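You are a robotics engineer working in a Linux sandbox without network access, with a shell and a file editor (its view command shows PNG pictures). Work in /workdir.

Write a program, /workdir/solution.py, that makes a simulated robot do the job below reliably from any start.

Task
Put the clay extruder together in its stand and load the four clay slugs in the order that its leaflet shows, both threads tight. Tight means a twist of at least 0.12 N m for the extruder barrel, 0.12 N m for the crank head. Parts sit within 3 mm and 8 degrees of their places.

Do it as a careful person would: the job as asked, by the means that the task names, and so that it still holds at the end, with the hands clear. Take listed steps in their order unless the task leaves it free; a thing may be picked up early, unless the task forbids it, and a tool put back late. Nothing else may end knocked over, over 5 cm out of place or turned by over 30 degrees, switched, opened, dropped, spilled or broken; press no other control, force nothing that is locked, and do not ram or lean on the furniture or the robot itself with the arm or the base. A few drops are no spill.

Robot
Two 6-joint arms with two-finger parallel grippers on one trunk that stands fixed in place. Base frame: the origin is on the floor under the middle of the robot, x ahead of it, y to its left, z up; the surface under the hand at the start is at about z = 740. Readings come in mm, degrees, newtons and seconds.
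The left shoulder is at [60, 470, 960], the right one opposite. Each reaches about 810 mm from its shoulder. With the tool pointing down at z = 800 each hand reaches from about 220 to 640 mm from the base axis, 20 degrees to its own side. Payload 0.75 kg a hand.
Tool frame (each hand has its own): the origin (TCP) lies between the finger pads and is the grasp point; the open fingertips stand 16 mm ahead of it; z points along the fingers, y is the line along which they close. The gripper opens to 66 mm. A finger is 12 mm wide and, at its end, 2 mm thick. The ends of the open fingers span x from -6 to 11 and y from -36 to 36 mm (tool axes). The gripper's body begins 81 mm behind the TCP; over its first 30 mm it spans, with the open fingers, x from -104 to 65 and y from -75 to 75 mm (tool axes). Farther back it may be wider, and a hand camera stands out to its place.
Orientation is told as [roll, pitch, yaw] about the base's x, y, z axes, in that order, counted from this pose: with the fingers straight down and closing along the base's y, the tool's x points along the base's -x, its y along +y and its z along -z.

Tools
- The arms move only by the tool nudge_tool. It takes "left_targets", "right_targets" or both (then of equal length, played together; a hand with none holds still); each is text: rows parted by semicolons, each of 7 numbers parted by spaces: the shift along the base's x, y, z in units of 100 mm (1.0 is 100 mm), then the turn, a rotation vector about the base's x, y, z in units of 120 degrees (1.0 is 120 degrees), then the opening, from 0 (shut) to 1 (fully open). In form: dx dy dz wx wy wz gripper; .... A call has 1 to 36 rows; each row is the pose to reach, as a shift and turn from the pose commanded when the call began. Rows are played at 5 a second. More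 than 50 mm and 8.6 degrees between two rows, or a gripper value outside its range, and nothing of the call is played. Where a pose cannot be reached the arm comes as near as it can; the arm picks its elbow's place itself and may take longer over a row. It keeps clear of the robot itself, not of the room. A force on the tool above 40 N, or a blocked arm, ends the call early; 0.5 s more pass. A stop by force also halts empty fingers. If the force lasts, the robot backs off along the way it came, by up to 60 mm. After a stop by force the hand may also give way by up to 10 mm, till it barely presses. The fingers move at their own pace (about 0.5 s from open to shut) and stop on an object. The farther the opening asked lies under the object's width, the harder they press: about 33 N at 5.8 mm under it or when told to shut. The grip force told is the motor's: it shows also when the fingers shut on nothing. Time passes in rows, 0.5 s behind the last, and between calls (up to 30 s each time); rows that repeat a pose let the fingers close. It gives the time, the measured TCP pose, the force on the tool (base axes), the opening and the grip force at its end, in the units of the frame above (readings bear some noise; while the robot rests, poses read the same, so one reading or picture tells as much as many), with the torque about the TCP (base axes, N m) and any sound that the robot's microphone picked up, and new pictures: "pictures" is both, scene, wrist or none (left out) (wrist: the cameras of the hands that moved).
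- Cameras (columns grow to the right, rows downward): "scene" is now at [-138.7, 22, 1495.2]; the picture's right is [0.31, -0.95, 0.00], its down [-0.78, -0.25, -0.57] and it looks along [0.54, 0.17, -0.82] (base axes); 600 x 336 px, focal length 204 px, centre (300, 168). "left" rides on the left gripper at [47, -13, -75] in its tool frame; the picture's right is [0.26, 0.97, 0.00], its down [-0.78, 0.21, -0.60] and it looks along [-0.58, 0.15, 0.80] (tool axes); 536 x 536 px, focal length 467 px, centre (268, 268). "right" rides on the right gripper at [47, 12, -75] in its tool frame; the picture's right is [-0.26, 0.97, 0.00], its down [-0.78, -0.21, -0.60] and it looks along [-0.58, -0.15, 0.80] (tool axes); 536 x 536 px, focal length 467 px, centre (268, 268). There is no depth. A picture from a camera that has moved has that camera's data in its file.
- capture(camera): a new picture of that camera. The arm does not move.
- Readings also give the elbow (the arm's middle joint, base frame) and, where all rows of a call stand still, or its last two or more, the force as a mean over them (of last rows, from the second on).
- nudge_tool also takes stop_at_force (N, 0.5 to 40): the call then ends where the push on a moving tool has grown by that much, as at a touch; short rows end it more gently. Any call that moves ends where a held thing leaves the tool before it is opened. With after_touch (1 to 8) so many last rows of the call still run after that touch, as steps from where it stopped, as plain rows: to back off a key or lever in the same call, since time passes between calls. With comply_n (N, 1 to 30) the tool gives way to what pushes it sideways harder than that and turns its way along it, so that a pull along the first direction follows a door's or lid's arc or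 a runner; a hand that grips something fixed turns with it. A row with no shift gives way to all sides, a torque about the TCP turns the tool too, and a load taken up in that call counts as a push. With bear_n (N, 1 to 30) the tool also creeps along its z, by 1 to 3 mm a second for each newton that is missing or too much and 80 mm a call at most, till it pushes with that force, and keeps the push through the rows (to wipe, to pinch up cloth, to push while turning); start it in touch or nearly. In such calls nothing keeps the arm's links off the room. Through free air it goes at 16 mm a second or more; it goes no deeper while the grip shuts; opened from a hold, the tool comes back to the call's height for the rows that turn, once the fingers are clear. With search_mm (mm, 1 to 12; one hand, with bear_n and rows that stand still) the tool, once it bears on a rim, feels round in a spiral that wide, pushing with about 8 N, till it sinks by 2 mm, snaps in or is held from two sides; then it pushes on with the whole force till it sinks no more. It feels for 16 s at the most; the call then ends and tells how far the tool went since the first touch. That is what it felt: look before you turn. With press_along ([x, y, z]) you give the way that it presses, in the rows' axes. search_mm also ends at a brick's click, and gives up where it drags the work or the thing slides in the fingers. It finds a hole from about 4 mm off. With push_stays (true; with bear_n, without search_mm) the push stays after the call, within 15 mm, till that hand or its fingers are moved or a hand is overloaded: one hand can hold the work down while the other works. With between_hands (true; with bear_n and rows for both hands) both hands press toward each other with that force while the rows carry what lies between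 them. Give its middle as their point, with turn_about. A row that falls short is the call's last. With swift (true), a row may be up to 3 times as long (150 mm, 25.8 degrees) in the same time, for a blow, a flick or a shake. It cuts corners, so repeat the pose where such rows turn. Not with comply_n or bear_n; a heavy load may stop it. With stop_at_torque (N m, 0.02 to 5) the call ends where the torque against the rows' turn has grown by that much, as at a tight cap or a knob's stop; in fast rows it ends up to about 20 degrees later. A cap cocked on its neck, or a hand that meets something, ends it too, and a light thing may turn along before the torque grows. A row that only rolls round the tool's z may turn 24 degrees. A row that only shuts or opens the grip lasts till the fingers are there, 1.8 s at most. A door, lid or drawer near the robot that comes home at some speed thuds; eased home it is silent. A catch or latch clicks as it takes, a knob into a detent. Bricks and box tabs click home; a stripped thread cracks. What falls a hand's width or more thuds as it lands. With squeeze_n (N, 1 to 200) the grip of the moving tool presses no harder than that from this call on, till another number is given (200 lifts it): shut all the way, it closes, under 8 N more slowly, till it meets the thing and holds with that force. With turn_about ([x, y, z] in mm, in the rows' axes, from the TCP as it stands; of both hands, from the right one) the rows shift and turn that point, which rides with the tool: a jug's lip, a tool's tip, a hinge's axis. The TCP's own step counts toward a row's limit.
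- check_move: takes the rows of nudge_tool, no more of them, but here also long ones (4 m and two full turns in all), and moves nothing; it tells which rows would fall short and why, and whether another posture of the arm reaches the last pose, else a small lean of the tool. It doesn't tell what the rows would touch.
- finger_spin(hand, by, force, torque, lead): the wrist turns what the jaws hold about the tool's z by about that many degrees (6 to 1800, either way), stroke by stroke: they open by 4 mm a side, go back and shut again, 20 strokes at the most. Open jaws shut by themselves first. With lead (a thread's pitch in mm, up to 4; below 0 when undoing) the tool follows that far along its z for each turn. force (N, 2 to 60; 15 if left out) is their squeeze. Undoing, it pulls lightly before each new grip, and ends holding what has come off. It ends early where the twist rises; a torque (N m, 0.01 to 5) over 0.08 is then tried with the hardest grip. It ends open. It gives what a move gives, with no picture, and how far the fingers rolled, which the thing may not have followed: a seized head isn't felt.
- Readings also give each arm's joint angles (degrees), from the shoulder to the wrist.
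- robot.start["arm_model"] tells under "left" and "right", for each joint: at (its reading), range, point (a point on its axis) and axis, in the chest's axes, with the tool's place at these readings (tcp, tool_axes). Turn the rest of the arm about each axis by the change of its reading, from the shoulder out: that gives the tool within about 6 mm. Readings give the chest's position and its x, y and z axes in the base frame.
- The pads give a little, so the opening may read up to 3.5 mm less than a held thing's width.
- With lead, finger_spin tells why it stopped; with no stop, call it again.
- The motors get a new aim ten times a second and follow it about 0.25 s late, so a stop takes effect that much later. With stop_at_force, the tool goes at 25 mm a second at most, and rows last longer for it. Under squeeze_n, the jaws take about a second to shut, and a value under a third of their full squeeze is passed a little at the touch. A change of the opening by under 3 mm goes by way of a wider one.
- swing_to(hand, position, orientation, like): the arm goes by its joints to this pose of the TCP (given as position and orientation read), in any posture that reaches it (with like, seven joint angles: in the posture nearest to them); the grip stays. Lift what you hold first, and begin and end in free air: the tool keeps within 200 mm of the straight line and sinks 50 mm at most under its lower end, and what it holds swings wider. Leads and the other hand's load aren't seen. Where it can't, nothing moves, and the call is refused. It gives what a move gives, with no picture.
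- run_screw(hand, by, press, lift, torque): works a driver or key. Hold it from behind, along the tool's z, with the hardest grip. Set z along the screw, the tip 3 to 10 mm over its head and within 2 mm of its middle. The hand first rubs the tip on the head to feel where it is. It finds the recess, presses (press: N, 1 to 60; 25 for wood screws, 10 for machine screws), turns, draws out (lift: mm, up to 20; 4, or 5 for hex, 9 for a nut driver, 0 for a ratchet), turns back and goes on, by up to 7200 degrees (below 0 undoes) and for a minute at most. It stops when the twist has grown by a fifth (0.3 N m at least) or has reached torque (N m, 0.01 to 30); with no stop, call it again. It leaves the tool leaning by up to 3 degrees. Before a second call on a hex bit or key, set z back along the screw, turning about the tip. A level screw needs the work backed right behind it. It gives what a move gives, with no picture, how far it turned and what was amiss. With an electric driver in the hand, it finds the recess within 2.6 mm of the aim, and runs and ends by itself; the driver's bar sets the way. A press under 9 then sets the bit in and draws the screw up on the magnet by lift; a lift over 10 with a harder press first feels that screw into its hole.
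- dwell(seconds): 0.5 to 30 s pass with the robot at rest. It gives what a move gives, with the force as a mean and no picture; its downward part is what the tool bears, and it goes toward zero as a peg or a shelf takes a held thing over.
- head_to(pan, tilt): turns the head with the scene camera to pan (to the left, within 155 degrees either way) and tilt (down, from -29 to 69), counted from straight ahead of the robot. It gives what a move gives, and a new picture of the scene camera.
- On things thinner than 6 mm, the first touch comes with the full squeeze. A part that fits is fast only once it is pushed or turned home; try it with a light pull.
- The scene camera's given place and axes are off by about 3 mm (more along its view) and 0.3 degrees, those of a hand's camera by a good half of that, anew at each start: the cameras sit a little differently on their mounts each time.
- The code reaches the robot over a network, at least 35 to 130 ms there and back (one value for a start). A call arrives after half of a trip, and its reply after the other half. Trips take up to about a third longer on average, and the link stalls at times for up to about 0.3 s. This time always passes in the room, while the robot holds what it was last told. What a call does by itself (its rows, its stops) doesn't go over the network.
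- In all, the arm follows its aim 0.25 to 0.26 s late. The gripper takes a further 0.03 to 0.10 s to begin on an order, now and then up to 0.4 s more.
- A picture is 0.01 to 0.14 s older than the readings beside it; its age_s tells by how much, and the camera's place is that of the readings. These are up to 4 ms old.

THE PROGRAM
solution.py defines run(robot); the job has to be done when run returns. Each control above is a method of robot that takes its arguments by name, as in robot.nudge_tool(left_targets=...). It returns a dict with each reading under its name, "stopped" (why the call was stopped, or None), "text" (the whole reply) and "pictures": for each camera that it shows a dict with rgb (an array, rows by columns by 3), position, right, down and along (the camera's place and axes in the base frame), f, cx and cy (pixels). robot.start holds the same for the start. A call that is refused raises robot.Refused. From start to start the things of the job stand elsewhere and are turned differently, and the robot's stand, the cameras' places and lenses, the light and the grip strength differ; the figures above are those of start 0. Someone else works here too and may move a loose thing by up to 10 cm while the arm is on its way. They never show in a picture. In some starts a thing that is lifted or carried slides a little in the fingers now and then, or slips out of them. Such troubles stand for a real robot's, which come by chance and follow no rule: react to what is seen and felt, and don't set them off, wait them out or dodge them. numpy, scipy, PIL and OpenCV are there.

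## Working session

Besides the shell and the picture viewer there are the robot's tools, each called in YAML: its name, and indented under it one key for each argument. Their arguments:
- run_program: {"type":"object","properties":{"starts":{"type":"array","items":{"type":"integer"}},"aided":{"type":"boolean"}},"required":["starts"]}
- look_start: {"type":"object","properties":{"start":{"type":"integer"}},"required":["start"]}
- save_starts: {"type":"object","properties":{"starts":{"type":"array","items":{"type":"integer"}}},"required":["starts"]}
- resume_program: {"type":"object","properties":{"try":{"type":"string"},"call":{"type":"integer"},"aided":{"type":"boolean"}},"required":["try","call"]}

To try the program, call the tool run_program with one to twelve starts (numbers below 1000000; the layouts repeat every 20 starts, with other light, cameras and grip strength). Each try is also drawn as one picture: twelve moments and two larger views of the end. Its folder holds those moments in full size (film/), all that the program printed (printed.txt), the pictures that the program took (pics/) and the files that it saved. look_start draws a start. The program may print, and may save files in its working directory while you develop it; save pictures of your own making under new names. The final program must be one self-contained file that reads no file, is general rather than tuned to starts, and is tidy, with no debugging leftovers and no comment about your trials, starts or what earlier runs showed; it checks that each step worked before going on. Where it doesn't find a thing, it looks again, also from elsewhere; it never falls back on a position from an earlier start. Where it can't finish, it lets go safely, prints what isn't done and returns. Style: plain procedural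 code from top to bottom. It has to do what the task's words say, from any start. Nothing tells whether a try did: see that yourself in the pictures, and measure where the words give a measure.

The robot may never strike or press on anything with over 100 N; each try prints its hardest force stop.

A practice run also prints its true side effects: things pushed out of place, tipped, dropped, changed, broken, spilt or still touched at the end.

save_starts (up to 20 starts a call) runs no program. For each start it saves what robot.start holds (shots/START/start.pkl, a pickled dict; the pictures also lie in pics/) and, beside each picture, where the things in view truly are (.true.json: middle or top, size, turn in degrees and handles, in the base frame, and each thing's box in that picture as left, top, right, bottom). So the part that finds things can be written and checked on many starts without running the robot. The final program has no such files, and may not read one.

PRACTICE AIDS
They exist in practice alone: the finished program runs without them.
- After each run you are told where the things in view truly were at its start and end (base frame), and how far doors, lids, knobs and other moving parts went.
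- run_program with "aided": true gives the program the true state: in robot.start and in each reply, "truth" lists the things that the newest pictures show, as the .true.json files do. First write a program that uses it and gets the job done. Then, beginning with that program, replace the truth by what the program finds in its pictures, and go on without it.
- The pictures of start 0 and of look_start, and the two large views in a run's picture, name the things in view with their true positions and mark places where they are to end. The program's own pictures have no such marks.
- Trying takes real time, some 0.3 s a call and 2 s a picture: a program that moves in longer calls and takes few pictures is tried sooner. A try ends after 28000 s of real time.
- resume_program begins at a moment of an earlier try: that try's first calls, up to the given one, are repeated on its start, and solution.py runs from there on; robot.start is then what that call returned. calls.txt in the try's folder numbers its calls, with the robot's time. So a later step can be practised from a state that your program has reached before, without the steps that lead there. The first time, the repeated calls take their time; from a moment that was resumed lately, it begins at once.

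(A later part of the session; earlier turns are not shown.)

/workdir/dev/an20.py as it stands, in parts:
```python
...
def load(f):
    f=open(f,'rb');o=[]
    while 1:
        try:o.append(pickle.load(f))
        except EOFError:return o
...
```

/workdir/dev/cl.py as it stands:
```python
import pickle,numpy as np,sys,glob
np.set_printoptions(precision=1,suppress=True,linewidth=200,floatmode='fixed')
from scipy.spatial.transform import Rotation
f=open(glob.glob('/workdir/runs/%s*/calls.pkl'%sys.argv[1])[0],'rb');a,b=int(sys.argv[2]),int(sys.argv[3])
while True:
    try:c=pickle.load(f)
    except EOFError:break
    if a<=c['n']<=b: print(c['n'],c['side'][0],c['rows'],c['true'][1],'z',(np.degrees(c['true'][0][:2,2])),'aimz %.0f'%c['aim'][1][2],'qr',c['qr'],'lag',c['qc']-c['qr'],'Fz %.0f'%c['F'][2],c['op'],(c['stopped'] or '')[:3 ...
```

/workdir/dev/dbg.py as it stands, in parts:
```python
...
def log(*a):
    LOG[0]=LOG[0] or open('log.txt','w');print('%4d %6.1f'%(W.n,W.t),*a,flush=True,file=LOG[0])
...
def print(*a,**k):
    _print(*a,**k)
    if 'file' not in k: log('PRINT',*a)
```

```bash
cd /workdir; for d in runs/02[0126]_*; do echo -n "$d: "; grep "fingers 0" $d/log.txt | awk '{printf "%s/%s ", $6,$7}'; echo; done | cut -c1-330; cat > dev/an34.py <<'E'
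import sys,glob,pickle,re,numpy as np
for f in sorted(glob.glob('dev/src/*.py'))[:1]: exec(open(f).read())
np.set_printoptions(precision=2,suppress=True,linewidth=250)
def calls(d):
    f=open(d+'/calls.pkl','rb');o=[]
    while True:
        try:o.append(pickle.load(f))
        except EOFError:return o
for d in sorted(sum([glob.glob('runs/%s*'%r) for r in sys.argv[1:]],[])):
    L=open(d+'/log.txt').read().splitlines();C=calls(d);rng=[]
    for l in L:
        w=l.split()
        if len(w)>3 and w[2]=='screw' and w[3] in('barrel','crank'): name=w[3]
        if len(w)>3 and w[2]=='plan_strokes': tilt=w[6]
        if len(w)>2 and w[2]=='grip': a=int(w[0])
        if len(w)>2 and w[2]=='twists': rng.append((name,tilt,a,int(w[0])))
    for part in('barrel','crank'):
        R=[r for r in rng if r[0]==part];free=[];
        for k,(name,tilt,a,b) in enumerate(R):
            cs=[c for c in C if a<c['n']<=b];rows=[]
            for i,c in enumerate(cs):
                ax=c['read'][0][:,2];told=-np.dot(c['T'],ax)/-ax[2];lag=(c['qc']-c['qr'])[5]/-ax[2]
                still=i>0 and np.allclose(c['aim'][1],cs[i-1]['aim'][1]) and np.allclose(c['aim'][0],cs[i-1]['aim'][0])
                if still: rows.pop()
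                rows.append((told,lag,still,c['qr'][5]))
            rows=np.array(rows)
            if not len(rows): continue
            felt=(rows[:,0]+.25*(rows[:,1]-.3))/2
            if k<len(R)-2 or (k<len(R)-1 and felt.max()<.2): free.append(rows)
            else: print('   ',a,' '.join('%.0f/%.1f'%(100*t,l) for t,l,_,_ in rows[max(0,np.argmax(felt>.13)-2):][:22]))
        if free:
            A=np.vstack(free);felt=(A[:,0]+.25*(A[:,1]-.3))/2;m3=np.convolve(felt,np.ones(3)/3,'valid')
            print(d[5:],part,'tilt',tilt,'free n',len(A),'told %.2f+-%.2f lag %.2f+-%.2f max %.1f felt med %.2f max %.2f m3 %.2f'%(A[:,0].mean(),A[:,0].std(),A[:,1].mean(),A[:,1].std(),A[:,1].max(),np.median(felt),felt.max(),m3.max()))
E
python3 dev/an34.py 021 022 026
```

```text
runs/020_start11: 28.5/33.1 26.9/33.2 28.3/33.2 26.9/33.1 32.5/32.9 32.6/32.9 32.8/33.2 32.9/33.2 32.1/32.7 32.6/33.4 32.6/33.0 
runs/021_start100: 31.3/33.4 23.7/12.5 24.1/33.3 27.5/32.9 27.5/33.0 28.5/32.9 27.8/32.8 28.5/32.8 17.3/10.1 0.1/0.0 17.6/10.6 0.6/0.1 17.6/10.3 17.5/9.5 0.7/0.0 17.3/18.3 32.3/33.2 32.7/32.7 32.4/33.1 32.7/33.2 32.9/33.1 31.9/32.9 32.5/33.1 33.0/32.7 
runs/021_start105: 31.0/30.0 23.4/13.4 24.0/30.1 28.9/30.1 26.9/30.0 27.0/29.9 28.4/30.4 28.9/30.1 29.0/29.6 29.0/30.1 28.8/30.4 28.5/30.0 28.9/30.9 28.7/30.5 28.8/30.1 29.1/30.0 28.8/30.4 28.8/29.8 28.7/30.4 29.0/30.0 28.8/30.5 28.8/30.2 29.0/30.0 28.9/30.2 28.8/30.2 28.9/29.8 28.8/29.5 29.0/30.0 28.6/30.1 28.8/30.4 29.0/30.0 2
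runs/021_start111: 31.2/30.9 23.6/13.5 24.0/31.2 28.8/30.9 27.9/30.8 27.8/31.1 28.3/31.4 29.1/31.1 29.0/30.8 28.8/31.2 29.0/31.0 28.8/31.2 29.0/31.2 28.7/31.2 29.0/31.5 28.9/31.6 28.9/31.1 28.9/31.1 28.8/31.0 29.0/31.1 28.9/30.8 28.8/30.7 28.8/31.1 28.8/31.2 28.8/30.7 28.8/31.2 29.0/30.9 28.9/30.8 29.1/31.3 28.9/30.2 28.5/30.7 2
runs/021_start116: 31.5/25.2 23.7/14.3 24.4/24.8 27.2/25.2 27.7/24.8 28.6/25.1 28.3/24.8 27.2/25.4 17.3/12.4 17.2/12.3 17.7/11.7 17.6/11.9 0.0/14.0 17.5/19.5 32.8/24.7 33.2/24.8 32.8/24.8 33.0/24.7 32.7/25.3 32.8/24.8 33.0/25.0 33.0/24.8 
runs/022_start121: 30.9/32.9 23.7/12.3 23.9/32.7 28.8/33.3 28.7/32.9 26.8/33.0 27.4/33.1 17.3/10.3 17.5/9.8 17.7/9.7 17.4/9.8 17.6/9.7 17.4/18.8 32.6/33.3 32.7/32.9 32.1/33.0 33.0/33.3 32.8/32.8 32.8/32.7 32.2/33.2 
runs/022_start126: 31.3/32.7 23.4/13.1 24.2/33.3 26.7/32.9 27.9/33.0 28.1/32.6 28.2/33.2 28.8/32.9 28.8/33.0 28.4/33.3 26.7/32.8 26.7/33.6 17.8/9.4 17.5/9.6 17.6/10.3 17.6/9.7 17.5/20.0 0.0/0.3 32.7/33.2 32.6/33.0 33.5/33.0 33.3/32.9 33.1/33.4 33.2/32.4 32.8/33.4 33.0/32.9 32.9/32.9 33.2/33.4 33.1/32.7 33.3/32.3 33.0/33.0 33.0/3
runs/022_start127: 31.2/33.2 23.6/12.6 0.0/0.0 24.2/33.3 26.8/33.0 26.6/33.1 27.2/33.2 28.3/32.8 17.9/9.7 17.7/9.5 0.0/25.2 17.7/9.6 17.4/10.2 0.0/0.0 0.5/0.0 17.6/19.3 32.5/33.1 32.5/32.5 32.6/32.9 32.7/32.9 32.7/33.1 32.8/33.3 32.7/32.9 32.2/33.3 
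runs/022_start128: 31.4/20.6 23.6/14.0 0.0/5.3 24.0/21.4 27.3/20.4 28.4/20.9 28.7/20.8 28.6/21.1 17.2/12.1 
runs/022_start132: 31.0/26.7 23.6/16.3 24.5/26.8 27.6/26.9 28.1/26.5 27.4/27.2 28.3/27.4 17.6/10.1 
runs/022_start137: 31.2/33.1 23.7/15.6 24.4/33.4 26.9/33.6 
runs/026_start144: 31.0/33.0 23.7/12.8 23.9/33.2 28.4/33.3 26.6/32.9 26.9/33.0 28.4/33.0 17.5/9.5 17.4/10.2 17.7/10.2 17.6/9.8 17.6/18.2 32.7/33.2 32.6/33.2 31.9/32.8 32.8/33.1 32.6/32.8 32.6/32.8 32.7/33.0 32.5/32.4 32.6/32.9 
runs/026_start148: 31.3/23.0 23.5/13.3 24.3/22.9 28.5/23.6 28.6/23.2 28.4/23.1 28.2/22.6 17.5/11.0 
runs/026_start149: 31.5/21.2 23.5/14.3 24.4/21.1 28.7/20.9 28.6/21.1 27.0/21.0 28.0/20.9 
runs/026_start150: 31.4/20.9 23.8/12.5 24.6/21.4 28.6/20.6 27.5/20.9 28.9/21.1 28.8/20.8 
runs/026_start152: 31.2/24.7 23.6/14.5 24.2/25.2 28.2/24.8 27.6/24.8 28.7/24.7 28.6/25.3 17.3/11.8 17.3/12.0 17.3/11.7 17.7/12.0 17.4/19.6 33.0/25.7 32.8/25.1 32.4/25.5 32.8/24.6 33.0/24.9 32.8/25.2 33.0/25.2 33.1/24.4 
runs/026_start157: 31.0/33.1 23.6/12.8 24.6/32.9 26.9/33.6 27.0/33.0 28.5/32.7 28.8/33.5 17.5/9.9 17.9/9.8 17.4/10.0 17.5/9.6 17.6/18.5 32.8/33.2 32.7/32.5 33.2/32.5 33.0/32.8 32.9/32.4 33.6/32.8 33.1/32.9 32.7/32.7 33.2/33.1 33.1/32.8 32.7/33.0 
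    237 6/0.6 10/0.8 20/0.9 22/1.0 27/1.4 28/1.2 51/1.9
    267 3/0.4 11/0.7 25/1.1 56/2.4
021_start100 barrel tilt 0 free n 78 told 0.05+-0.02 lag 0.43+-0.15 max 0.9 felt med 0.04 max 0.09 m3 0.08
    637 6/0.3 12/0.6 19/0.9 24/1.2 28/1.1 32/1.1 37/1.3
    666 0/-0.0 42/1.5
021_start100 crank tilt 0 free n 84 told 0.05+-0.02 lag 0.45+-0.12 max 0.7 felt med 0.04 max 0.08 m3 0.06
    2281 1/-0.7 8/-0.3 29/0.2 54/1.2
    2300 10/-0.5 24/-0.1 42/0.7 38/0.8 36/0.7 7/-0.5 24/0.0 17/-0.4 -2/-1.1 2/-0.6
021_start105 barrel tilt 0 free n 884 told 0.15+-0.16 lag 0.31+-0.66 max 2.4 felt med 0.05 max 0.60 m3 0.31
    1072 -4/0.7 21/1.1 22/1.4 4/1.2 -7/0.7 7/0.9 10/1.1 35/1.8
    1096 -4/1.0 28/2.2
021_start111 barrel tilt 0 free n 388 told 0.12+-0.13 lag 0.87+-0.51 max 2.9 felt med 0.09 max 0.61 m3 0.35
    230 6/0.5 4/0.3 15/0.7 20/0.8 22/0.9 25/1.0 33/1.3 28/1.2 17/0.7 21/0.8 11/0.6 11/0.6 45/1.7
    270 -2/0.0 5/0.8 28/1.2 48/1.9
021_start116 barrel tilt 0 free n 78 told 0.05+-0.02 lag 0.41+-0.15 max 0.8 felt med 0.04 max 0.09 m3 0.07
    645 9/0.7 15/0.5 28/0.8 26/1.0 30/1.4 42/1.8
    677 2/-0.1 3/0.1 27/0.7 49/1.7
021_start116 crank tilt 0 free n 84 told 0.05+-0.02 lag 0.44+-0.14 max 0.8 felt med 0.04 max 0.09 m3 0.07
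    227 6/0.3 7/0.5 14/0.8 21/1.0 22/1.0 29/1.3 30/1.3 49/2.1
022_start121 barrel tilt 0 free n 78 told 0.05+-0.02 lag 0.40+-0.13 max 0.7 felt med 0.04 max 0.09 m3 0.07
    630 6/0.3 10/0.5 30/0.9 31/1.0 46/1.7
022_start121 crank tilt 0 free n 84 told 0.05+-0.02 lag 0.38+-0.13 max 0.8 felt med 0.04 max 0.10 m3 0.07
    282 4/0.5 11/0.8 16/0.7 18/0.6 19/1.0 23/1.0 57/2.1
    310 34/1.3 64/2.2
022_start126 barrel tilt 8 free n 91 told 0.03+-0.03 lag 0.36+-0.14 max 0.7 felt med 0.02 max 0.07 m3 0.06
    726 7/0.8 10/0.7 31/1.4 28/1.4 24/1.2 13/0.6 50/2.4
022_start126 crank tilt 16 free n 92 told 0.00+-0.04 lag 0.41+-0.16 max 0.8 felt med 0.01 max 0.10 m3 0.08
    249 9/0.6 4/0.6 18/1.3 23/1.0 21/1.1 30/1.5 29/1.5 47/1.8
022_start127 barrel tilt 0 free n 78 told 0.07+-0.04 lag 0.49+-0.15 max 0.8 felt med 0.07 max 0.11 m3 0.09
    649 14/0.8 12/0.6 24/1.1 25/1.0 36/1.5 49/1.9
022_start127 crank tilt 0 free n 93 told 0.06+-0.03 lag 0.43+-0.16 max 0.8 felt med 0.05 max 0.11 m3 0.08
    253 10/0.3 13/0.5 20/0.9 26/1.0 25/0.9 31/1.0 61/2.1
022_start128 barrel tilt 0 free n 78 told 0.06+-0.02 lag 0.43+-0.14 max 0.8 felt med 0.05 max 0.11 m3 0.09
    240 10/0.3 16/0.5 26/0.7 32/0.9 28/0.9 33/1.1 43/1.4
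022_start132 barrel tilt 0 free n 78 told 0.07+-0.04 lag 0.39+-0.15 max 0.7 felt med 0.05 max 0.11 m3 0.09
    173 6/0.4 5/0.4 6/0.4 10/0.7 6/0.6 8/0.4 8/0.5 5/0.6 5/0.6 3/0.7 5/0.2 5/0.5 6/0.5 5/0.6 5/0.4 4/0.6 2/0.5 7/0.4 9/0.3 6/0.5 4/0.6 9/0.4
    223 14/0.5 13/0.4 21/1.2 26/1.2 30/1.3 34/1.5 30/1.2 24/1.0 5/0.8 17/0.9 26/0.9 31/1.7 37/1.7
026_start144 barrel tilt 0 free n 78 told 0.05+-0.03 lag 0.42+-0.13 max 0.7 felt med 0.04 max 0.10 m3 0.09
    611 10/0.6 19/1.0 27/1.5 25/1.2 20/0.7 46/2.0
026_start144 crank tilt 0 free n 93 told 0.06+-0.03 lag 0.49+-0.16 max 0.9 felt med 0.05 max 0.11 m3 0.10
    229 3/0.4 10/0.7 21/0.9 22/0.7 28/1.1 27/0.8 40/1.6
026_start148 barrel tilt 0 free n 78 told 0.06+-0.02 lag 0.41+-0.16 max 0.7 felt med 0.05 max 0.09 m3 0.07
    234 7/0.2 18/0.3 31/0.8 37/1.2 36/1.4 35/1.0 15/0.0 18/0.6 24/0.6 8/0.2 1/2.5
026_start149 barrel tilt 0 free n 78 told 0.05+-0.03 lag 0.28+-0.20 max 0.7 felt med 0.02 max 0.11 m3 0.08
    240 13/0.7 14/0.7 21/1.1 24/1.0 29/1.1 28/1.1 22/0.8 23/1.1 14/1.0 18/1.1 2/0.4 9/0.8 24/1.2 29/1.3 13/0.8 3/0.7 1/12.3
026_start150 barrel tilt 0 free n 78 told 0.06+-0.03 lag 0.47+-0.18 max 0.8 felt med 0.05 max 0.11 m3 0.09
    237 8/0.7 13/0.8 18/0.8 9/0.7 13/0.6 29/1.2 29/0.9 47/1.6
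026_start152 barrel tilt 0 free n 78 told 0.06+-0.03 lag 0.49+-0.16 max 0.9 felt med 0.06 max 0.11 m3 0.10
    595 6/0.6 19/0.7 22/0.8 30/1.1 29/0.9 31/1.3 34/1.0 43/1.6
026_start152 crank tilt 0 free n 93 told 0.06+-0.03 lag 0.31+-0.17 max 0.8 felt med 0.04 max 0.10 m3 0.08
    230 6/0.6 7/0.6 20/1.0 25/0.9 22/1.5 25/1.3 49/1.9
026_start157 barrel tilt 0 free n 78 told 0.06+-0.02 lag 0.54+-0.14 max 0.9 felt med 0.06 max 0.11 m3 0.09
    596 4/0.7 8/0.6 16/1.0 25/1.4 25/1.4
    613 34/1.3 37/1.5
026_start157 crank tilt 4 free n 92 told 0.05+-0.02 lag 0.52+-0.13 max 0.8 felt med 0.05 max 0.10 m3 0.08
```

```bash
cd /workdir; grep -n "CHECKPOINT\|PRINT" runs/026_start148/log.txt | head -12; awk '/CHECKPOINT white/{f=1} f{print; n++} n>40{exit}' runs/026_start148/log.txt | cut -c1-200
```

```text
35:  27   92.2 CHECKPOINT nozzle
79:  63  164.7 CHECKPOINT die
112:  87  214.8 CHECKPOINT barrel
143: 115  275.2 CHECKPOINT barrel_in
191: 253  494.4 CHECKPOINT purple
226: 281  555.5 CHECKPOINT white
375: 334  740.0 PRINT white: the white was not found
517: 385  918.7 PRINT white: the white was not found
657: 436 1097.3 PRINT white: the white was not found
799: 487 1276.2 PRINT white: the white was not found
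941: 538 1455.4 PRINT white: the white was not found
1083: 589 1634.7 PRINT white: the white was not found
 281  555.5 CHECKPOINT white
 282  561.5   travel right 6s miss [-0.2 -0.9 -1.1]
 283  562.5 locate   white
 283  562.5 look_at  left [342.  324.  747.5] 270 0.00
 284  566.2   travel left 4s miss [ 0.1 -0.9  1.2]
 285  566.9   fit fit_part share 0.44 n 52 p [343.5 281.3 739.3] r [ 0. -0. -0.] sd [1.3 0.8 2.2 0.5 0.5 0. ] from [340. 280. 740.]
 285  566.9   fit fit_part share 0.44 n 44 p [420.8 282.9 741.4] r [-0. -0. -0.] sd [2.4 0.9 2.3 0.5 0.5 0. ] from [426. 280. 740.]
 285  566.9   fit fit_part share 0.77 n 52 p [350.3 297.2 740.2] r [ 0. -0. -0.] sd [1.3 0.6 2.  0.5 0.5 0. ] from [366. 280. 740.]
 285  566.9   slug_colour   [343.5 281.3 739.3] -> white
 285  566.9   slug_colour   [420.8 282.9 741.4] -> white
 285  566.9   slug_colour   [350.3 297.2 740.2] -> white
 285  566.9 look_at  left [408.  326.  747.5] 270 0.00
 286  572.5   travel left 6s miss [-0.3 -0.4  0.6]
 287  573.2   fit fit_part share 0.82 n 47 p [289.7 262.1 738.6] r [ 0. -0.  0.] sd [1.1 1.9 2.1 0.5 0.5 0. ] from [278. 242. 740.]
 287  573.2   fit fit_part share 0.57 n 47 p [370.7 267.3 740.2] r [-0.  0. -0.] sd [0.4 1.9 2.2 0.5 0.5 0. ] from [366. 244. 740.]
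 287  573.2   fit fit_part share 0.73 n 35 p [291.  283.4 740.8] r [ 0. -0. -0.] sd [1.1 1.8 2.2 0.5 0.5 0. ] from [308. 304. 740.]
 287  573.2   slug_colour   [289.7 262.1 738.6] -> white
 287  573.2   slug_colour   [370.7 267.3 740.2] -> white
 287  573.2   slug_colour   [291.  283.4 740.8] -> white
 287  573.2 look_at  left [289.7 262.1 747.5] 270 0.00
 288  578.0   travel left 5s miss [ 1.2 -0.9 -0.3]
 289  578.8   fit fit_part share 0.44 n 45 p [421.2 298.  739.6] r [-0. -0. -0.] sd [2.3 0.3 2.3 0.5 0.5 0. ] from [426. 300. 740.]
 289  578.8   fit fit_part share 0.52 n 50 p [344.4 295.8 739.8] r [ 0. -0. -0.] sd [1.4 0.3 2.2 0.5 0.5 0. ] from [340. 298. 740.]
 289  578.8   fit fit_part share 0.80 n 50 p [351.1 312.7 740. ] r [ 0.  -0.1 -0. ] sd [1.4 0.2 2.1 0.5 0.5 0. ] from [372. 304. 740.]
 289  578.8   slug_colour   [421.2 298.  739.6] -> white
 289  578.8   slug_colour   [344.4 295.8 739.8] -> white
 289  578.8   slug_colour   [351.1 312.7 740. ] -> white
 289  578.8 look_at  left [364.  326.  747.5] 270 0.00
 290  582.3   travel left 4s miss [-0.1 -0.3 -0.4]
 291  583.1   fit fit_part share 0.37 n 46 p [417.1 282.6 739.2] r [-0. -0. -0.] sd [2.1 0.9 2.4 0.5 0.5 0. ] from [420. 282. 740.]
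 291  583.1   fit fit_part share 0.81 n 55 p [345.6 297.9 739.6] r [ 0. -0.  0.] sd [1.  0.5 2.  0.5 0.5 0. ] from [362. 282. 740.]
 291  583.1   fit fit_part share 0.43 n 57 p [335.9 282.  739.4] r [ 0. -0. -0.] sd [1.  0.7 2.1 0.5 0.5 0. ] from [334. 280. 740.]
 291  583.1   slug_colour   [417.1 282.6 739.2] -> white
 291  583.1   slug_colour   [345.6 297.9 739.6] -> white
 291  583.1   slug_colour   [335.9 282.  739.4] -> white
 292  586.9   travel left 4s miss [-0.6  0.1 -1.4]
 292  586.9 look_at  right [205.  -16.6 747.5] 270 70.00
 293  594.1   travel right 7s miss [-0.8 -1.   0.8]
 294  594.8   fit fit_part share 0.02 n 49 p [298.8  88.7 740.1] r [-0.  0. -0.] sd [0.7 2.6 2.4 0.5 0.5 0. ] from [300.  96. 740.]
 294  594.8   fit fit_part share 0.82 n 34 p [177.3 164.2 739.4] r [0.  0.1 0. ] sd [1.3 2.7 2.2 0.5 0.5 0. ] from [180. 170. 740.]
 294  594.8   fit fit_part share 0.04 n 51 p [ 266.5 -102.2  740.1] r [ 0. -0.  0.] sd [0.7 0.8 2.5 0.5 0.5 0. ] from [266. -98. 740.]
```

```bash
cd /workdir; grep -B32 -A6 "PRINT crank" runs/026_start144/log.txt | cut -c1-220
```

```text
 392  848.2   fingertip_room right -> 8.40
 401  863.5   steer 0.6 1.5 -0.3,-0.1,-10.2/0.3 0.2,-0.0,9.9/0.7 -0.7,-0.2,-6.8/0.5 -0.2,-0.6,-1.3/0.2 0.4,-0.9,0.1/0.3 -1.2,-1.1,-13.1/0.9 0.3,0.1,6.0/0.3 0.7,-0.6,-0.8/0.3 0.1,0.1,5.5/0.5 0.1,-0.2,-0.0/0.1 | lead [-0. 
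 401  863.5   fingertip_room right -> 8.40
 404  869.4   down 0:0.6,0.3,5.7 0:0.2,0.7,3.4 0:0.2,0.4,-0.9
 404  869.4   lower  right piston R[ 0.2  0.9 57.1] [416.   87.3 877.7] -> True
 406  872.5   fingers 66.0 -> 66.0 0.0
 407  874.7   rise 32.5 [-0.3  0.5 29.6]
 407  874.7 check_inside  right piston
 408  881.7   travel right 7s miss [0.6 1.4 1.7]
 409  882.5   fit measure_mouth share 0.87 n 702 p [414.6  87.2 874.6] r [-0.8  0.9  0.4] sd [0.1 0.1 0.2 0.  0.  0.1] from [418.3  84.7 875.6]
 409  882.5   measure_mouth   -> (R[-0.8  0.9  0.4] [414.6  87.1 874.2])
 409  882.5   rings 0.58 000001113331234544333332110000000000000000
 409  882.5 CHECKPOINT crank
 410  889.6   travel right 7s miss [1.4 0.3 0.4]
 411  890.7 locate   crank
 411  890.7 look_at  left [448.  228.  779.5] 270 0.00
 412  895.0   travel left 4s miss [-0.3 -1.2 -0. ]
 413  895.8   fit fit_part share 0.97 n 151 p [451.5 238.7 739.3] r [  0.6   0.  157.1] sd [0.6 0.2 1.  0.2 0.3 0.4] from [452. 240. 740.]
 413  895.8   plan  crank -> {score=9.09 comfort=9.09 arm=left tilt=0 pick_yaw=-112.88 put_yaw=-47.07}
 413  895.8 pick  left crank -112.88 0
 414  902.5   travel left 7s miss [-0.8 -0.8 -0.8]
 415  903.3   fit fit_part share 0.85 n 245 p [451.5 238.5 740.6] r [  0.7  -0.2 157.2] sd [0.1 0.1 0.3 0.1 0.1 0.1] from [451.5 238.7 739.3]
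 416  907.0   steer 2.5 4 -0.8,-1.1,-81.4/0.1 1.2,-0.8,0.3/0.2 | lead [ 0.   0.1 -0.1  0.   0.1  0. ]
 417  908.6   steer 1.1 1.3 1.2,-0.8,-7.7/0.2 -1.1,0.1,-0.6/0.2 | lead [ 0.   0.1 -0.1 -0.   0.1  0.1]
 418  909.9   fingers 0 -> 32.7 33.2
 419  911.9   rise 25 [ 0.8  0.6 24.8]
 420  912.8   fit measure_load share 0.69 n 337 p [3.9 0.1 9.8] r [-127.8  126.4    0.8] sd [0.1 0.  0.1 0.1 0.  0.1] from [ 2.6  0.1 11.5]
 420  912.8 put_in  left crank -47.07
 421  919.9   travel left 7s miss [ 0.4 -1.3 -2.5]
 422  920.7   fit measure_load share 0.38 n 329 p [2.2 0.2 8.4] r [-127.5  125.9   -0.2] sd [0.1 0.1 0.1 0.1 0.1 0.1] from [3.9 0.1 9.8]
 422  920.7   fit measure_load share 0.45 n 443 p [ 3.3 -0.2 20.4] r [-127.5  126.6    1. ] sd [0.1 0.1 0.1 0.1 0.1 0.1] from [3.9 0.1 9.8]
 422  920.7 put_in TROUBLE the crank is not in the fingers as it should be
 422  920.7 PRINT crank: the crank is not in the fingers as it should be
 422  920.7 recover 
 422  920.7 put_back  left
 423  925.1   rise 25 [-0.8  1.  27.2]
 424  931.0   travel left 6s miss [ 0.1 -1.7 -0.5]
 427  937.1   down 0:1.0,0.1,15.2 0:1.0,0.2,14.2 0:2.1,-0.2,14.0
 429  940.0   fingers 66.0 -> 65.6 0.0
```

```bash
cd /workdir; awk '/CHECKPOINT white/{f=1} f{n++} n>40{print} n>85{exit}' runs/026_start148/log.txt | cut -c1-200; python3 dev/cl.py 026_start144 389 405
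```

```text
 294  594.8   fit fit_part share 0.04 n 51 p [ 266.5 -102.2  740.1] r [ 0. -0.  0.] sd [0.7 0.8 2.5 0.5 0.5 0. ] from [266. -98. 740.]
 294  594.8   slug_colour   [298.8  88.7 740.1] -> white
 294  594.8   slug_colour   [177.3 164.2 739.4] -> black
 294  594.8   slug_colour   [ 266.5 -102.2  740.1] -> white
 295  602.5   travel right 8s miss [ 0.4 -0.9 -0.9]
 295  602.5 look_at  left [205.  133.4 747.5] 270 -70.00
 296  609.4   travel left 7s miss [-0.7  0.2  0.4]
 297  610.1   fit fit_part share 0.22 n 41 p [234.3 247.9 740. ] r [ 0.1 -0.   0. ] sd [1.1 0.2 2.5 0.5 0.5 0. ] from [216. 254. 740.]
 297  610.1   fit fit_part share 0.34 n 31 p [175.3 276.8 740.2] r [ 0.  0. -0.] sd [1.2 0.6 2.4 0.5 0.5 0. ] from [200. 270. 740.]
 297  610.1   fit fit_part share 0.29 n 26 p [199.9 -50.6 739.7] r [-0. -0. -0.] sd [1.3 3.2 2.3 0.5 0.5 0. ] from [198. -44. 740.]
 297  610.1   slug_colour   [234.3 247.9 740. ] -> white
 297  610.1   slug_colour   [175.3 276.8 740.2] -> black
 297  610.1   slug_colour   [199.9 -50.6 739.7] -> white
 298  617.7   travel left 8s miss [ 1.2 -0.7  0.6]
 298  617.7 look_at  right [ 205.  -166.6  747.5] 270 70.00
 299  624.6   travel right 7s miss [0.3 0.5 1.6]
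 300  625.3   fit fit_part share 0.23 n 49 p [307.7 -88.2 740.3] r [ 0.  0. -0.] sd [0.4 2.  2.4 0.5 0.5 0. ] from [304. -92. 740.]
 300  625.3   fit fit_part share 0.09 n 63 p [ 265.  -246.7  740.1] r [ 0. -0.  0.] sd [0.5 0.7 2.5 0.5 0.5 0. ] from [ 270. -242.  740.]
 300  625.3   fit fit_part share 0.17 n 66 p [ 332.1 -141.5  740. ] r [-0.  0.  0.] sd [0.4 1.4 2.4 0.5 0.5 0. ] from [ 332. -122.  740.]
 300  625.3   slug_colour   [307.7 -88.2 740.3] -> white
 300  625.3   slug_colour   [ 265.  -246.7  740.1] -> white
 300  625.3   slug_colour   [ 332.1 -141.5  740. ] -> white
 301  632.8   travel right 8s miss [-0.6 -0.7 -1.7]
 301  632.8 look_at  left [205.  283.4 747.5] 270 -70.00
 302  639.3   travel left 6s miss [-0.1 -0.5 -1.1]
 303  640.0   fit fit_part share 0.42 n 63 p [333.2 279.  739.6] r [-0. -0. -0.] sd [0.9 0.9 2.1 0.5 0.5 0. ] from [344. 258. 740.]
 303  640.0   fit fit_part share 0.26 n 54 p [269.4 250.8 740.5] r [0. 0. 0.] sd [0.4 1.4 2.4 0.5 0.5 0. ] from [270. 254. 740.]
 303  640.0   fit fit_part share 0.25 n 59 p [307.2 275.  739.9] r [-0. -0. -0.] sd [0.7 1.  2.4 0.5 0.5 0. ] from [310. 254. 740.]
 303  640.0   slug_colour   [333.2 279.  739.6] -> white
 303  640.0   slug_colour   [269.4 250.8 740.5] -> white
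 303  640.0   slug_colour   [307.2 275.  739.9] -> white
 304  647.3   travel left 7s miss [-1.2  0.4  0.1]
 304  647.3 look_at  right [ 205.  -316.6  747.5] 270 70.00
 305  652.9   travel right 6s miss [-0.1 -0.4 -0.6]
 306  653.7   fit fit_part share 0.05 n 31 p [264.8 -26.3 740.1] r [-0. -0. -0.] sd [1.1 4.4 2.3 0.5 0.5 0. ] from [266. -18. 740.]
 306  653.7   fit fit_part share 0.27 n 33 p [302.3 -22.8 739.6] r [-0. -0. -0.] sd [1.2 3.8 2.3 0.5 0.5 0. ] from [290. -16. 740.]
 306  653.7   fit fit_part share 0.55 n 41 p [ 308.2 -158.5  740.4] r [-0. -0.  0.] sd [1.1 2.5 2.3 0.5 0.5 0. ] from [ 308. -186.  740.]
 306  653.7   slug_colour   [264.8 -26.3 740.1] -> white
 306  653.7   slug_colour   [302.3 -22.8 739.6] -> white
 306  653.7   slug_colour   [ 308.2 -158.5  740.4] -> brass
 306  653.7 look_at  right [344.1 -16.6 747.5] 270 0.00
 307  658.6   travel right 5s miss [-1.2 -1.2  0.1]
 309  664.4   travel right 5s miss [ 0.5 -0.3 -0.6]
 309  664.4 look_at  left [344.1 133.4 747.5] 270 0.00
 310  668.7   travel left 4s miss [-0.1  0.7  0.9]
 311  669.4   fit fit_part share 0.24 n 58 p [404.4 242.3 740. ] r [ 0.1 -0.   0. ] sd [1.8 0.4 2.4 0.5 0.5 0. ] from [424. 250. 740.]
389 r 5 [415.9  85.8 918.8] z [10.9 17.5] aimz 933 qr [ 55.3 -15.5   4.3   2.9  80.7   0.8] lag [ 0.1 -1.9  0.6 -0.0 -0.8  0.2] Fz 0 17.6 
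390 r 5 [415.9  84.5 897.5] z [10.4 16.3] aimz 931 qr [ 55.3 -15.6   8.1   2.6  78.3   1.2] lag [ 0.1 -1.9 -2.8  0.2  1.4 -0.1] Fz -2 17.6 
391 r 6 [415.7  85.8 918.0] z [10.9 17.5] aimz 938 qr [ 55.3 -16.1   5.6   2.9  80.0   0.8] lag [ 0.1 -1.5 -1.3  0.0  0.3  0.2] Fz -1 17.6 
392 r 1 [415.6  85.8 918.0] z [10.9 17.5] aimz 938 qr [ 55.3 -16.2   5.8   2.9  79.9   0.8] lag [ 0.1 -1.4 -1.6  0.0  0.4  0.2] Fz -0 17.6 
393 r 5 [415.2  85.8 897.9] z [10.3 17.0] aimz 930 qr [ 55.3 -16.7  10.5   3.1  76.6   1.1] lag [ 0.1 -2.3 -1.7 -0.1  0.8 -0.0] Fz -0 17.6 
394 r 5 [416.1  86.0 914.6] z [11.1 17.8] aimz 934 qr [ 55.3 -18.1  10.2   2.8  77.0   1.0] lag [ 0.1 -1.3 -1.5  0.1  0.5 -0.0] Fz -0 17.6 
395 r 5 [415.6  86.4 909.1] z [10.9 17.6] aimz 931 qr [ 55.3 -17.7  10.5   2.9  76.7   1.1] lag [ 0.0 -1.3 -1.9  0.1  0.9 -0.1] Fz 1 17.6 
396 r 5 [415.0  86.7 907.7] z [10.6 17.6] aimz 930 qr [ 55.3 -17.6  10.4   3.2  76.7   0.7] lag [ 0.1 -1.3 -2.0 -0.2  1.0  0.3] Fz 1 17.6 
397 r 5 [416.6  86.9 920.9] z [11.4 18.0] aimz 930 qr [ 55.3 -17.2   7.2   2.7  78.7   1.1] lag [ 0.0 -1.7  1.0  0.1 -0.9 -0.0] Fz 4 17.6 
398 r 6 [415.0  85.7 901.8] z [10.7 17.2] aimz 925 qr [ 55.3 -17.8  11.8   2.9  75.8   1.0] lag [-0.0 -1.2 -2.5  0.1  1.3 -0.0] Fz 0 17.6 
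399 r 5 [414.6  86.4 908.6] z [10.6 17.3] aimz 927 qr [ 55.3 -16.7   8.5   3.0  78.1   0.8] lag [-0.0 -2.0  0.2 -0.0 -0.5  0.2] Fz -4 17.6 
400 r 5 [415.3  85.7 902.4] z [10.5 17.0] aimz 926 qr [ 55.3 -16.9  10.0   2.9  77.1   1.0] lag [-0.0 -2.1 -0.7  0.1  0.1  0.1] Fz -5 17.6 
401 r 5 [415.2  86.0 907.9] z [10.7 17.4] aimz 928 qr [ 55.3 -17.4  10.0   3.0  77.1   1.0] lag [-0.0 -1.8 -0.6  0.0  0.0  0.0] Fz -4 17.6 
402 r 7 [415.8  86.0 904.5] z [10.9 17.5] aimz 924 qr [ 55.3 -18.1  12.1   2.9  75.5   1.0] lag [-0.0 -1.7 -0.8  0.1  0.2  0.0] Fz 2 17.6 
403 r 7 [415.4  86.5 902.3] z [10.7 17.6] aimz 921 qr [ 55.3 -18.2  12.8   3.0  75.0   1.0] lag [-0.0 -1.9 -0.2 -0.1 -0.2  0.0] Fz 0 17.6 
404 r 6 [415.4  86.1 897.9] z [10.7 17.4] aimz 919 qr [ 55.3 -18.3  13.6   3.0  74.4   1.0] lag [-0.0 -2.0 -0.5  0.0 -0.0  0.0] Fz 2 17.6 
405 r 5 [415.7  86.6 904.3] z [10.8 17.7] aimz 916 qr [ 55.3 -18.0  12.0   3.1  75.4   0.9] lag [ 0.0 -1.5  0.3 -0.1 -0.6  0.1] Fz 3 17.6 
```

```bash
cd /workdir; awk '/CHECKPOINT piston/{f=1} f{print; n++} n>48{exit}' runs/026_start144/log.txt | cut -c1-230; python3 dev/zoom2.py 3 268 500 026_start148:294,297,311 2>&1 | tail -3; cat dev/zoom2.py
```

```text
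 364  774.5 CHECKPOINT piston
 365  780.2   travel left 6s miss [-0.6 -1.1 -0.7]
 366  781.3 locate   piston
 366  781.3 look_at  right [ 400. -158.  748.] 270 0.00
 367  785.9   travel right 5s miss [0.1 0.5 0.9]
 368  786.8   fit fit_part share 0.87 n 52 p [ 399.1 -156.1  741.6] r [ 0.  -0.1  0. ] sd [1.  0.6 1.9 0.5 0.5 0. ] from [ 398. -156.  740.]
 368  786.8   fit fit_part share 0.45 n 44 p [ 419.5 -235.9  740.3] r [-0. -0.  0.] sd [1.4 0.3 2.3 0.5 0.5 0. ] from [ 420. -234.  740.]
 368  786.8   plan  piston -> {score=5.94 comfort=9.44 arm=right tilt=28 pick_yaw=92.78 put_yaw=57.14}
 368  786.8 pick  right piston 92.78 28
 369  793.5   travel right 7s miss [0.8 0.  0. ]
 370  794.4   fit fit_part share 0.01 n 118 p [ 397.6 -159.   741.9] r [ 0.  -0.1  0. ] sd [0.4 1.6 1.7 0.5 0.5 0. ] from [ 399.1 -156.1  741.6]
 370  794.4 pick TROUBLE the piston is no longer where it was
 370  794.4 PRINT piston: the piston is no longer where it was
 370  794.4 recover 
 372  797.3   fingers 66.0 -> 65.6 0.0
 373  800.3   rise 70 [-0.5 -0.2 70.6]
 374  805.7   travel right 5s miss [ 1.2  0.2 -0.4]
 375  806.8 locate   piston
 375  806.8 look_at  right [ 418. -212.  748.] 270 0.00
 376  811.1   travel right 4s miss [0.2 0.1 0.8]
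 377  812.0   fit fit_part share 0.90 n 52 p [ 416.  -210.1  741.1] r [ 0.  -0.1  0. ] sd [1.1 0.5 1.9 0.5 0.5 0. ] from [ 414. -210.  740.]
 377  812.0   plan  piston -> {score=5.79 comfort=8.79 arm=right tilt=24 pick_yaw=-63.87 put_yaw=57.14}
 377  812.0 pick  right piston -63.87 24
 378  819.5   travel right 8s miss [ 0.1  0.6 -0.5]
 379  820.4   fit fit_part share 0.86 n 117 p [ 418.  -208.7  744.8] r [-0.2 -0.4  0. ] sd [0.1 0.3 0.3 0.4 0.4 0. ] from [ 416.  -210.1  741.1]
 380  822.4   steer 2.5 4 4.8,-3.9,-11.1/0.3 -1.0,-0.2,0.5/0.2 | lead [ 0.  -0.1  0.1 -0.  -0.1 -0. ]
 381  824.1   steer 1.1 1.3 0.5,-3.1,-6.8/0.2 -0.4,1.0,0.9/0.1 | lead [ 0.  -0.1  0.1 -0.   0.  -0.1]
 382  825.9   fingers 0 -> 17.6 18.2
 383  828.0   rise 25 [-0.2 -0.4 24.7]
 384  828.8   fit measure_load share 0.98 n 91 p [ 3.8 -0.  15.5] r [ -84.2 -134.8   17.8] sd [0.2 0.1 0.3 0.5 0.4 0.7] from [ 3.7 -0.1 14.9]
 384  828.8 put_in  right piston 57.14
 386  839.1   travel right 10s miss [0.8 0.1 1. ]
 387  839.9   fit measure_load share 0.97 n 93 p [ 4.9  0.1 17.4] r [ -85.2 -136.4   16.6] sd [0.2 0.1 0.3 0.5 0.5 0.7] from [ 3.8 -0.  15.5]
 387  839.9   fit measure_mouth share 0.80 n 212 p [416.2  87.6 877.7] r [-0.3  0.9  0.2] sd [0.1 0.2 0.3 0.1 0.1 0.7] from [418.3  84.7 875.6]
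 387  839.9   measure_mouth   -> (R[-0.3  0.9  0.2] [416.   87.3 877.7])
 391  847.4   steer 2 3 -0.3,3.6,0.3/2.6 -0.6,0.1,-6.2/0.4 -0.4,0.1,-3.6/0.2 -0.4,1.4,17.7/1.3 -0.2,0.1,-2.8/0.2 | lead [ 0.1  0.3 -0.9  0.1  0.4  0.1]
 392  848.2   fit measure_load share 0.97 n 94 p [ 4.8  0.  17.5] r [ -85.2 -136.4   16.5] sd [0.2 0.1 0.3 0.5 0.5 0.7] from [ 4.9  0.1 17.4]
 392  848.2   fingertip_room right -> 8.40
 401  863.5   steer 0.6 1.5 -0.3,-0.1,-10.2/0.3 0.2,-0.0,9.9/0.7 -0.7,-0.2,-6.8/0.5 -0.2,-0.6,-1.3/0.2 0.4,-0.9,0.1/0.3 -1.2,-1.1,-13.1/0.9 0.3,0.1,6.0/0.3 0.7,-0.6,-0.8/0.3 0.1,0.1,5.5/0.5 0.1,-0.2,-0.0/0.1 | lead [-0.   0.2 -0.3
 401  863.5   fingertip_room right -> 8.40
 404  869.4   down 0:0.6,0.3,5.7 0:0.2,0.7,3.4 0:0.2,0.4,-0.9
 404  869.4   lower  right piston R[ 0.2  0.9 57.1] [416.   87.3 877.7] -> True
 406  872.5   fingers 66.0 -> 66.0 0.0
 407  874.7   rise 32.5 [-0.3  0.5 29.6]
 407  874.7 check_inside  right piston
 408  881.7   travel right 7s miss [0.6 1.4 1.7]
 409  882.5   fit measure_mouth share 0.87 n 702 p [414.6  87.2 874.6] r [-0.8  0.9  0.4] sd [0.1 0.1 0.2 0.  0.  0.1] from [418.3  84.7 875.6]
 409  882.5   measure_mouth   -> (R[-0.8  0.9  0.4] [414.6  87.1 874.2])
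 409  882.5   rings 0.58 000001113331234544333332110000000000000000
# zoom2 cols z half size run:call ... : crops round the stand's axis from saved fit views
import sys,glob,pickle,cv2,numpy as np
for f in sorted(glob.glob('dev/src/*.py'))[:3]: exec(open(f).read())
cols=int(sys.argv[1]);half=float(sys.argv[2]);S=int(sys.argv[3]);T=[]
for a in sys.argv[4:]:
  r,ns=a.split(':')
  for n in ns.split(','):
    f=sorted(glob.glob('runs/%s*/views/%04d_*.pkl'%(r,int(n))))[-1];v=pickle.load(open(f,'rb'))
    P=v['fit']['p'];c=project(v,P);h=half*v['f']/np.linalg.norm(P-v['p']);s=-S/(2*h)
    im=(255*(v['rgb'][...,::-1]/255.)**.6).astype(np.uint8)
    o=cv2.warpAffine(im,np.array([[s,0,S/2-c[0]*s],[0,s,S/2-c[1]*s]]),(S,S),flags=cv2.INTER_CUBIC);cv2.putText(o,r[4:]+' '+n,(3,14),0,.45,(0,255,255));T.append(o)
while len(T)%cols:T.append(T[0]*0)
cv2.imwrite('view/tmp.png',np.vstack([np.hstack(T[k:k+cols]) for k in range(0,len(T),cols)]))
```

```bash
cd /workdir; cat > dev/pics.py <<'E'
# pics.py cols size RUN:call,call : raw pictures of calls
import sys,glob,cv2,numpy as np
cols=int(sys.argv[1]);S=int(sys.argv[2]);T=[]
for a in sys.argv[3:]:
  r,ns=a.split(':')
  for n in ns.split(','):
    fs=sorted(glob.glob('runs/%s*/pics/%03d_*.png'%(r,int(n))))
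    if not fs: print('no',n);continue
    im=cv2.imread(fs[0]);im=im if 'scene' in fs[0] else im[::-1,::-1];im=(255*(im/255.)**.75).astype(np.uint8)
    o=cv2.resize(im,(S,S),interpolation=cv2.INTER_AREA if S<536 else cv2.INTER_CUBIC);cv2.putText(o,r[4:]+' '+n,(3,14),0,.45,(0,255,255));T.append(o)
while len(T)%cols:T.append(T[0]*0)
cv2.imwrite('view/tmp.png',np.vstack([np.hstack(T[k:k+cols]) for k in range(0,len(T),cols)]))
E
ls runs/026_start148/pics | grep png | awk -F_ '$1>=285 && $1<=312' | tr '\n' ' '; python3 dev/pics.py 3 500 026_start148:294,297,311
```

```text
292_left.png 295_scene.png 297_right.png 299_right.png 304_right.png 306_right.png 308_right.png no 294
no 311
```

View /workdir/view/tmp.png

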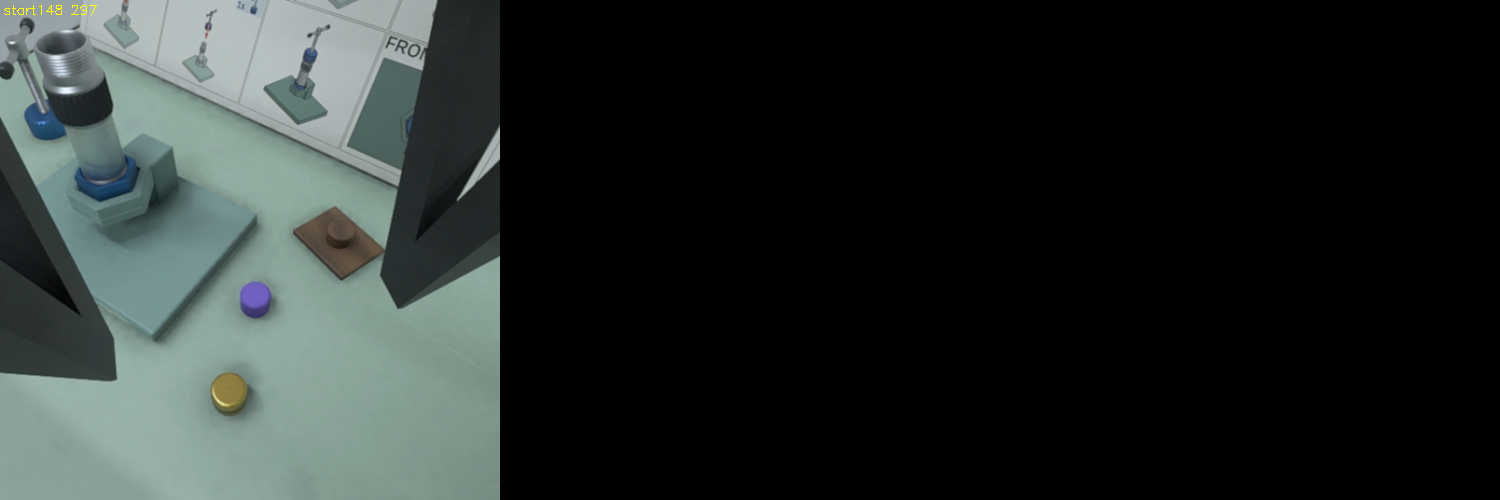

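```bash
cd /workdir; cat > dev/pics.py <<'E'
# pics.py cols size RUN:call,call : raw pictures of calls
import sys,glob,cv2,pickle,numpy as np
cols=int(sys.argv[1]);S=int(sys.argv[2]);T=[]
for a in sys.argv[3:]:
  r,ns=a.split(':')
  for n in ns.split(','):
    fs=sorted(glob.glob('runs/%s*/views/%04d_*.pkl'%(r,int(n))))
    if not fs: print('no',n);continue
    v=pickle.load(open(fs[0],'rb'));im=v['rgb'][::-1,::-1,::-1];im=(255*(im/255.)**.75).astype(np.uint8)
    for c in cv2.findContours(np.ascontiguousarray(v['covered'][::-1,::-1]).astype(np.uint8),cv2.RETR_LIST,cv2.CHAIN_APPROX_SIMPLE)[0]: cv2.polylines(im,[c],True,(0,0,255),1)
    o=cv2.resize(im,(S,S),interpolation=cv2.INTER_AREA if S<536 else cv2.INTER_CUBIC);cv2.putText(o,r[4:]+' '+n,(3,14),0,.45,(0,255,255));T.append(o)
while len(T)%cols:T.append(T[0]*0)
cv2.imwrite('view/tmp.png',np.vstack([np.hstack(T[k:k+cols]) for k in range(0,len(T),cols)]))
E
python3 dev/pics.py 3 500 026_start148:294,297,311
```

```text
(no output)
```

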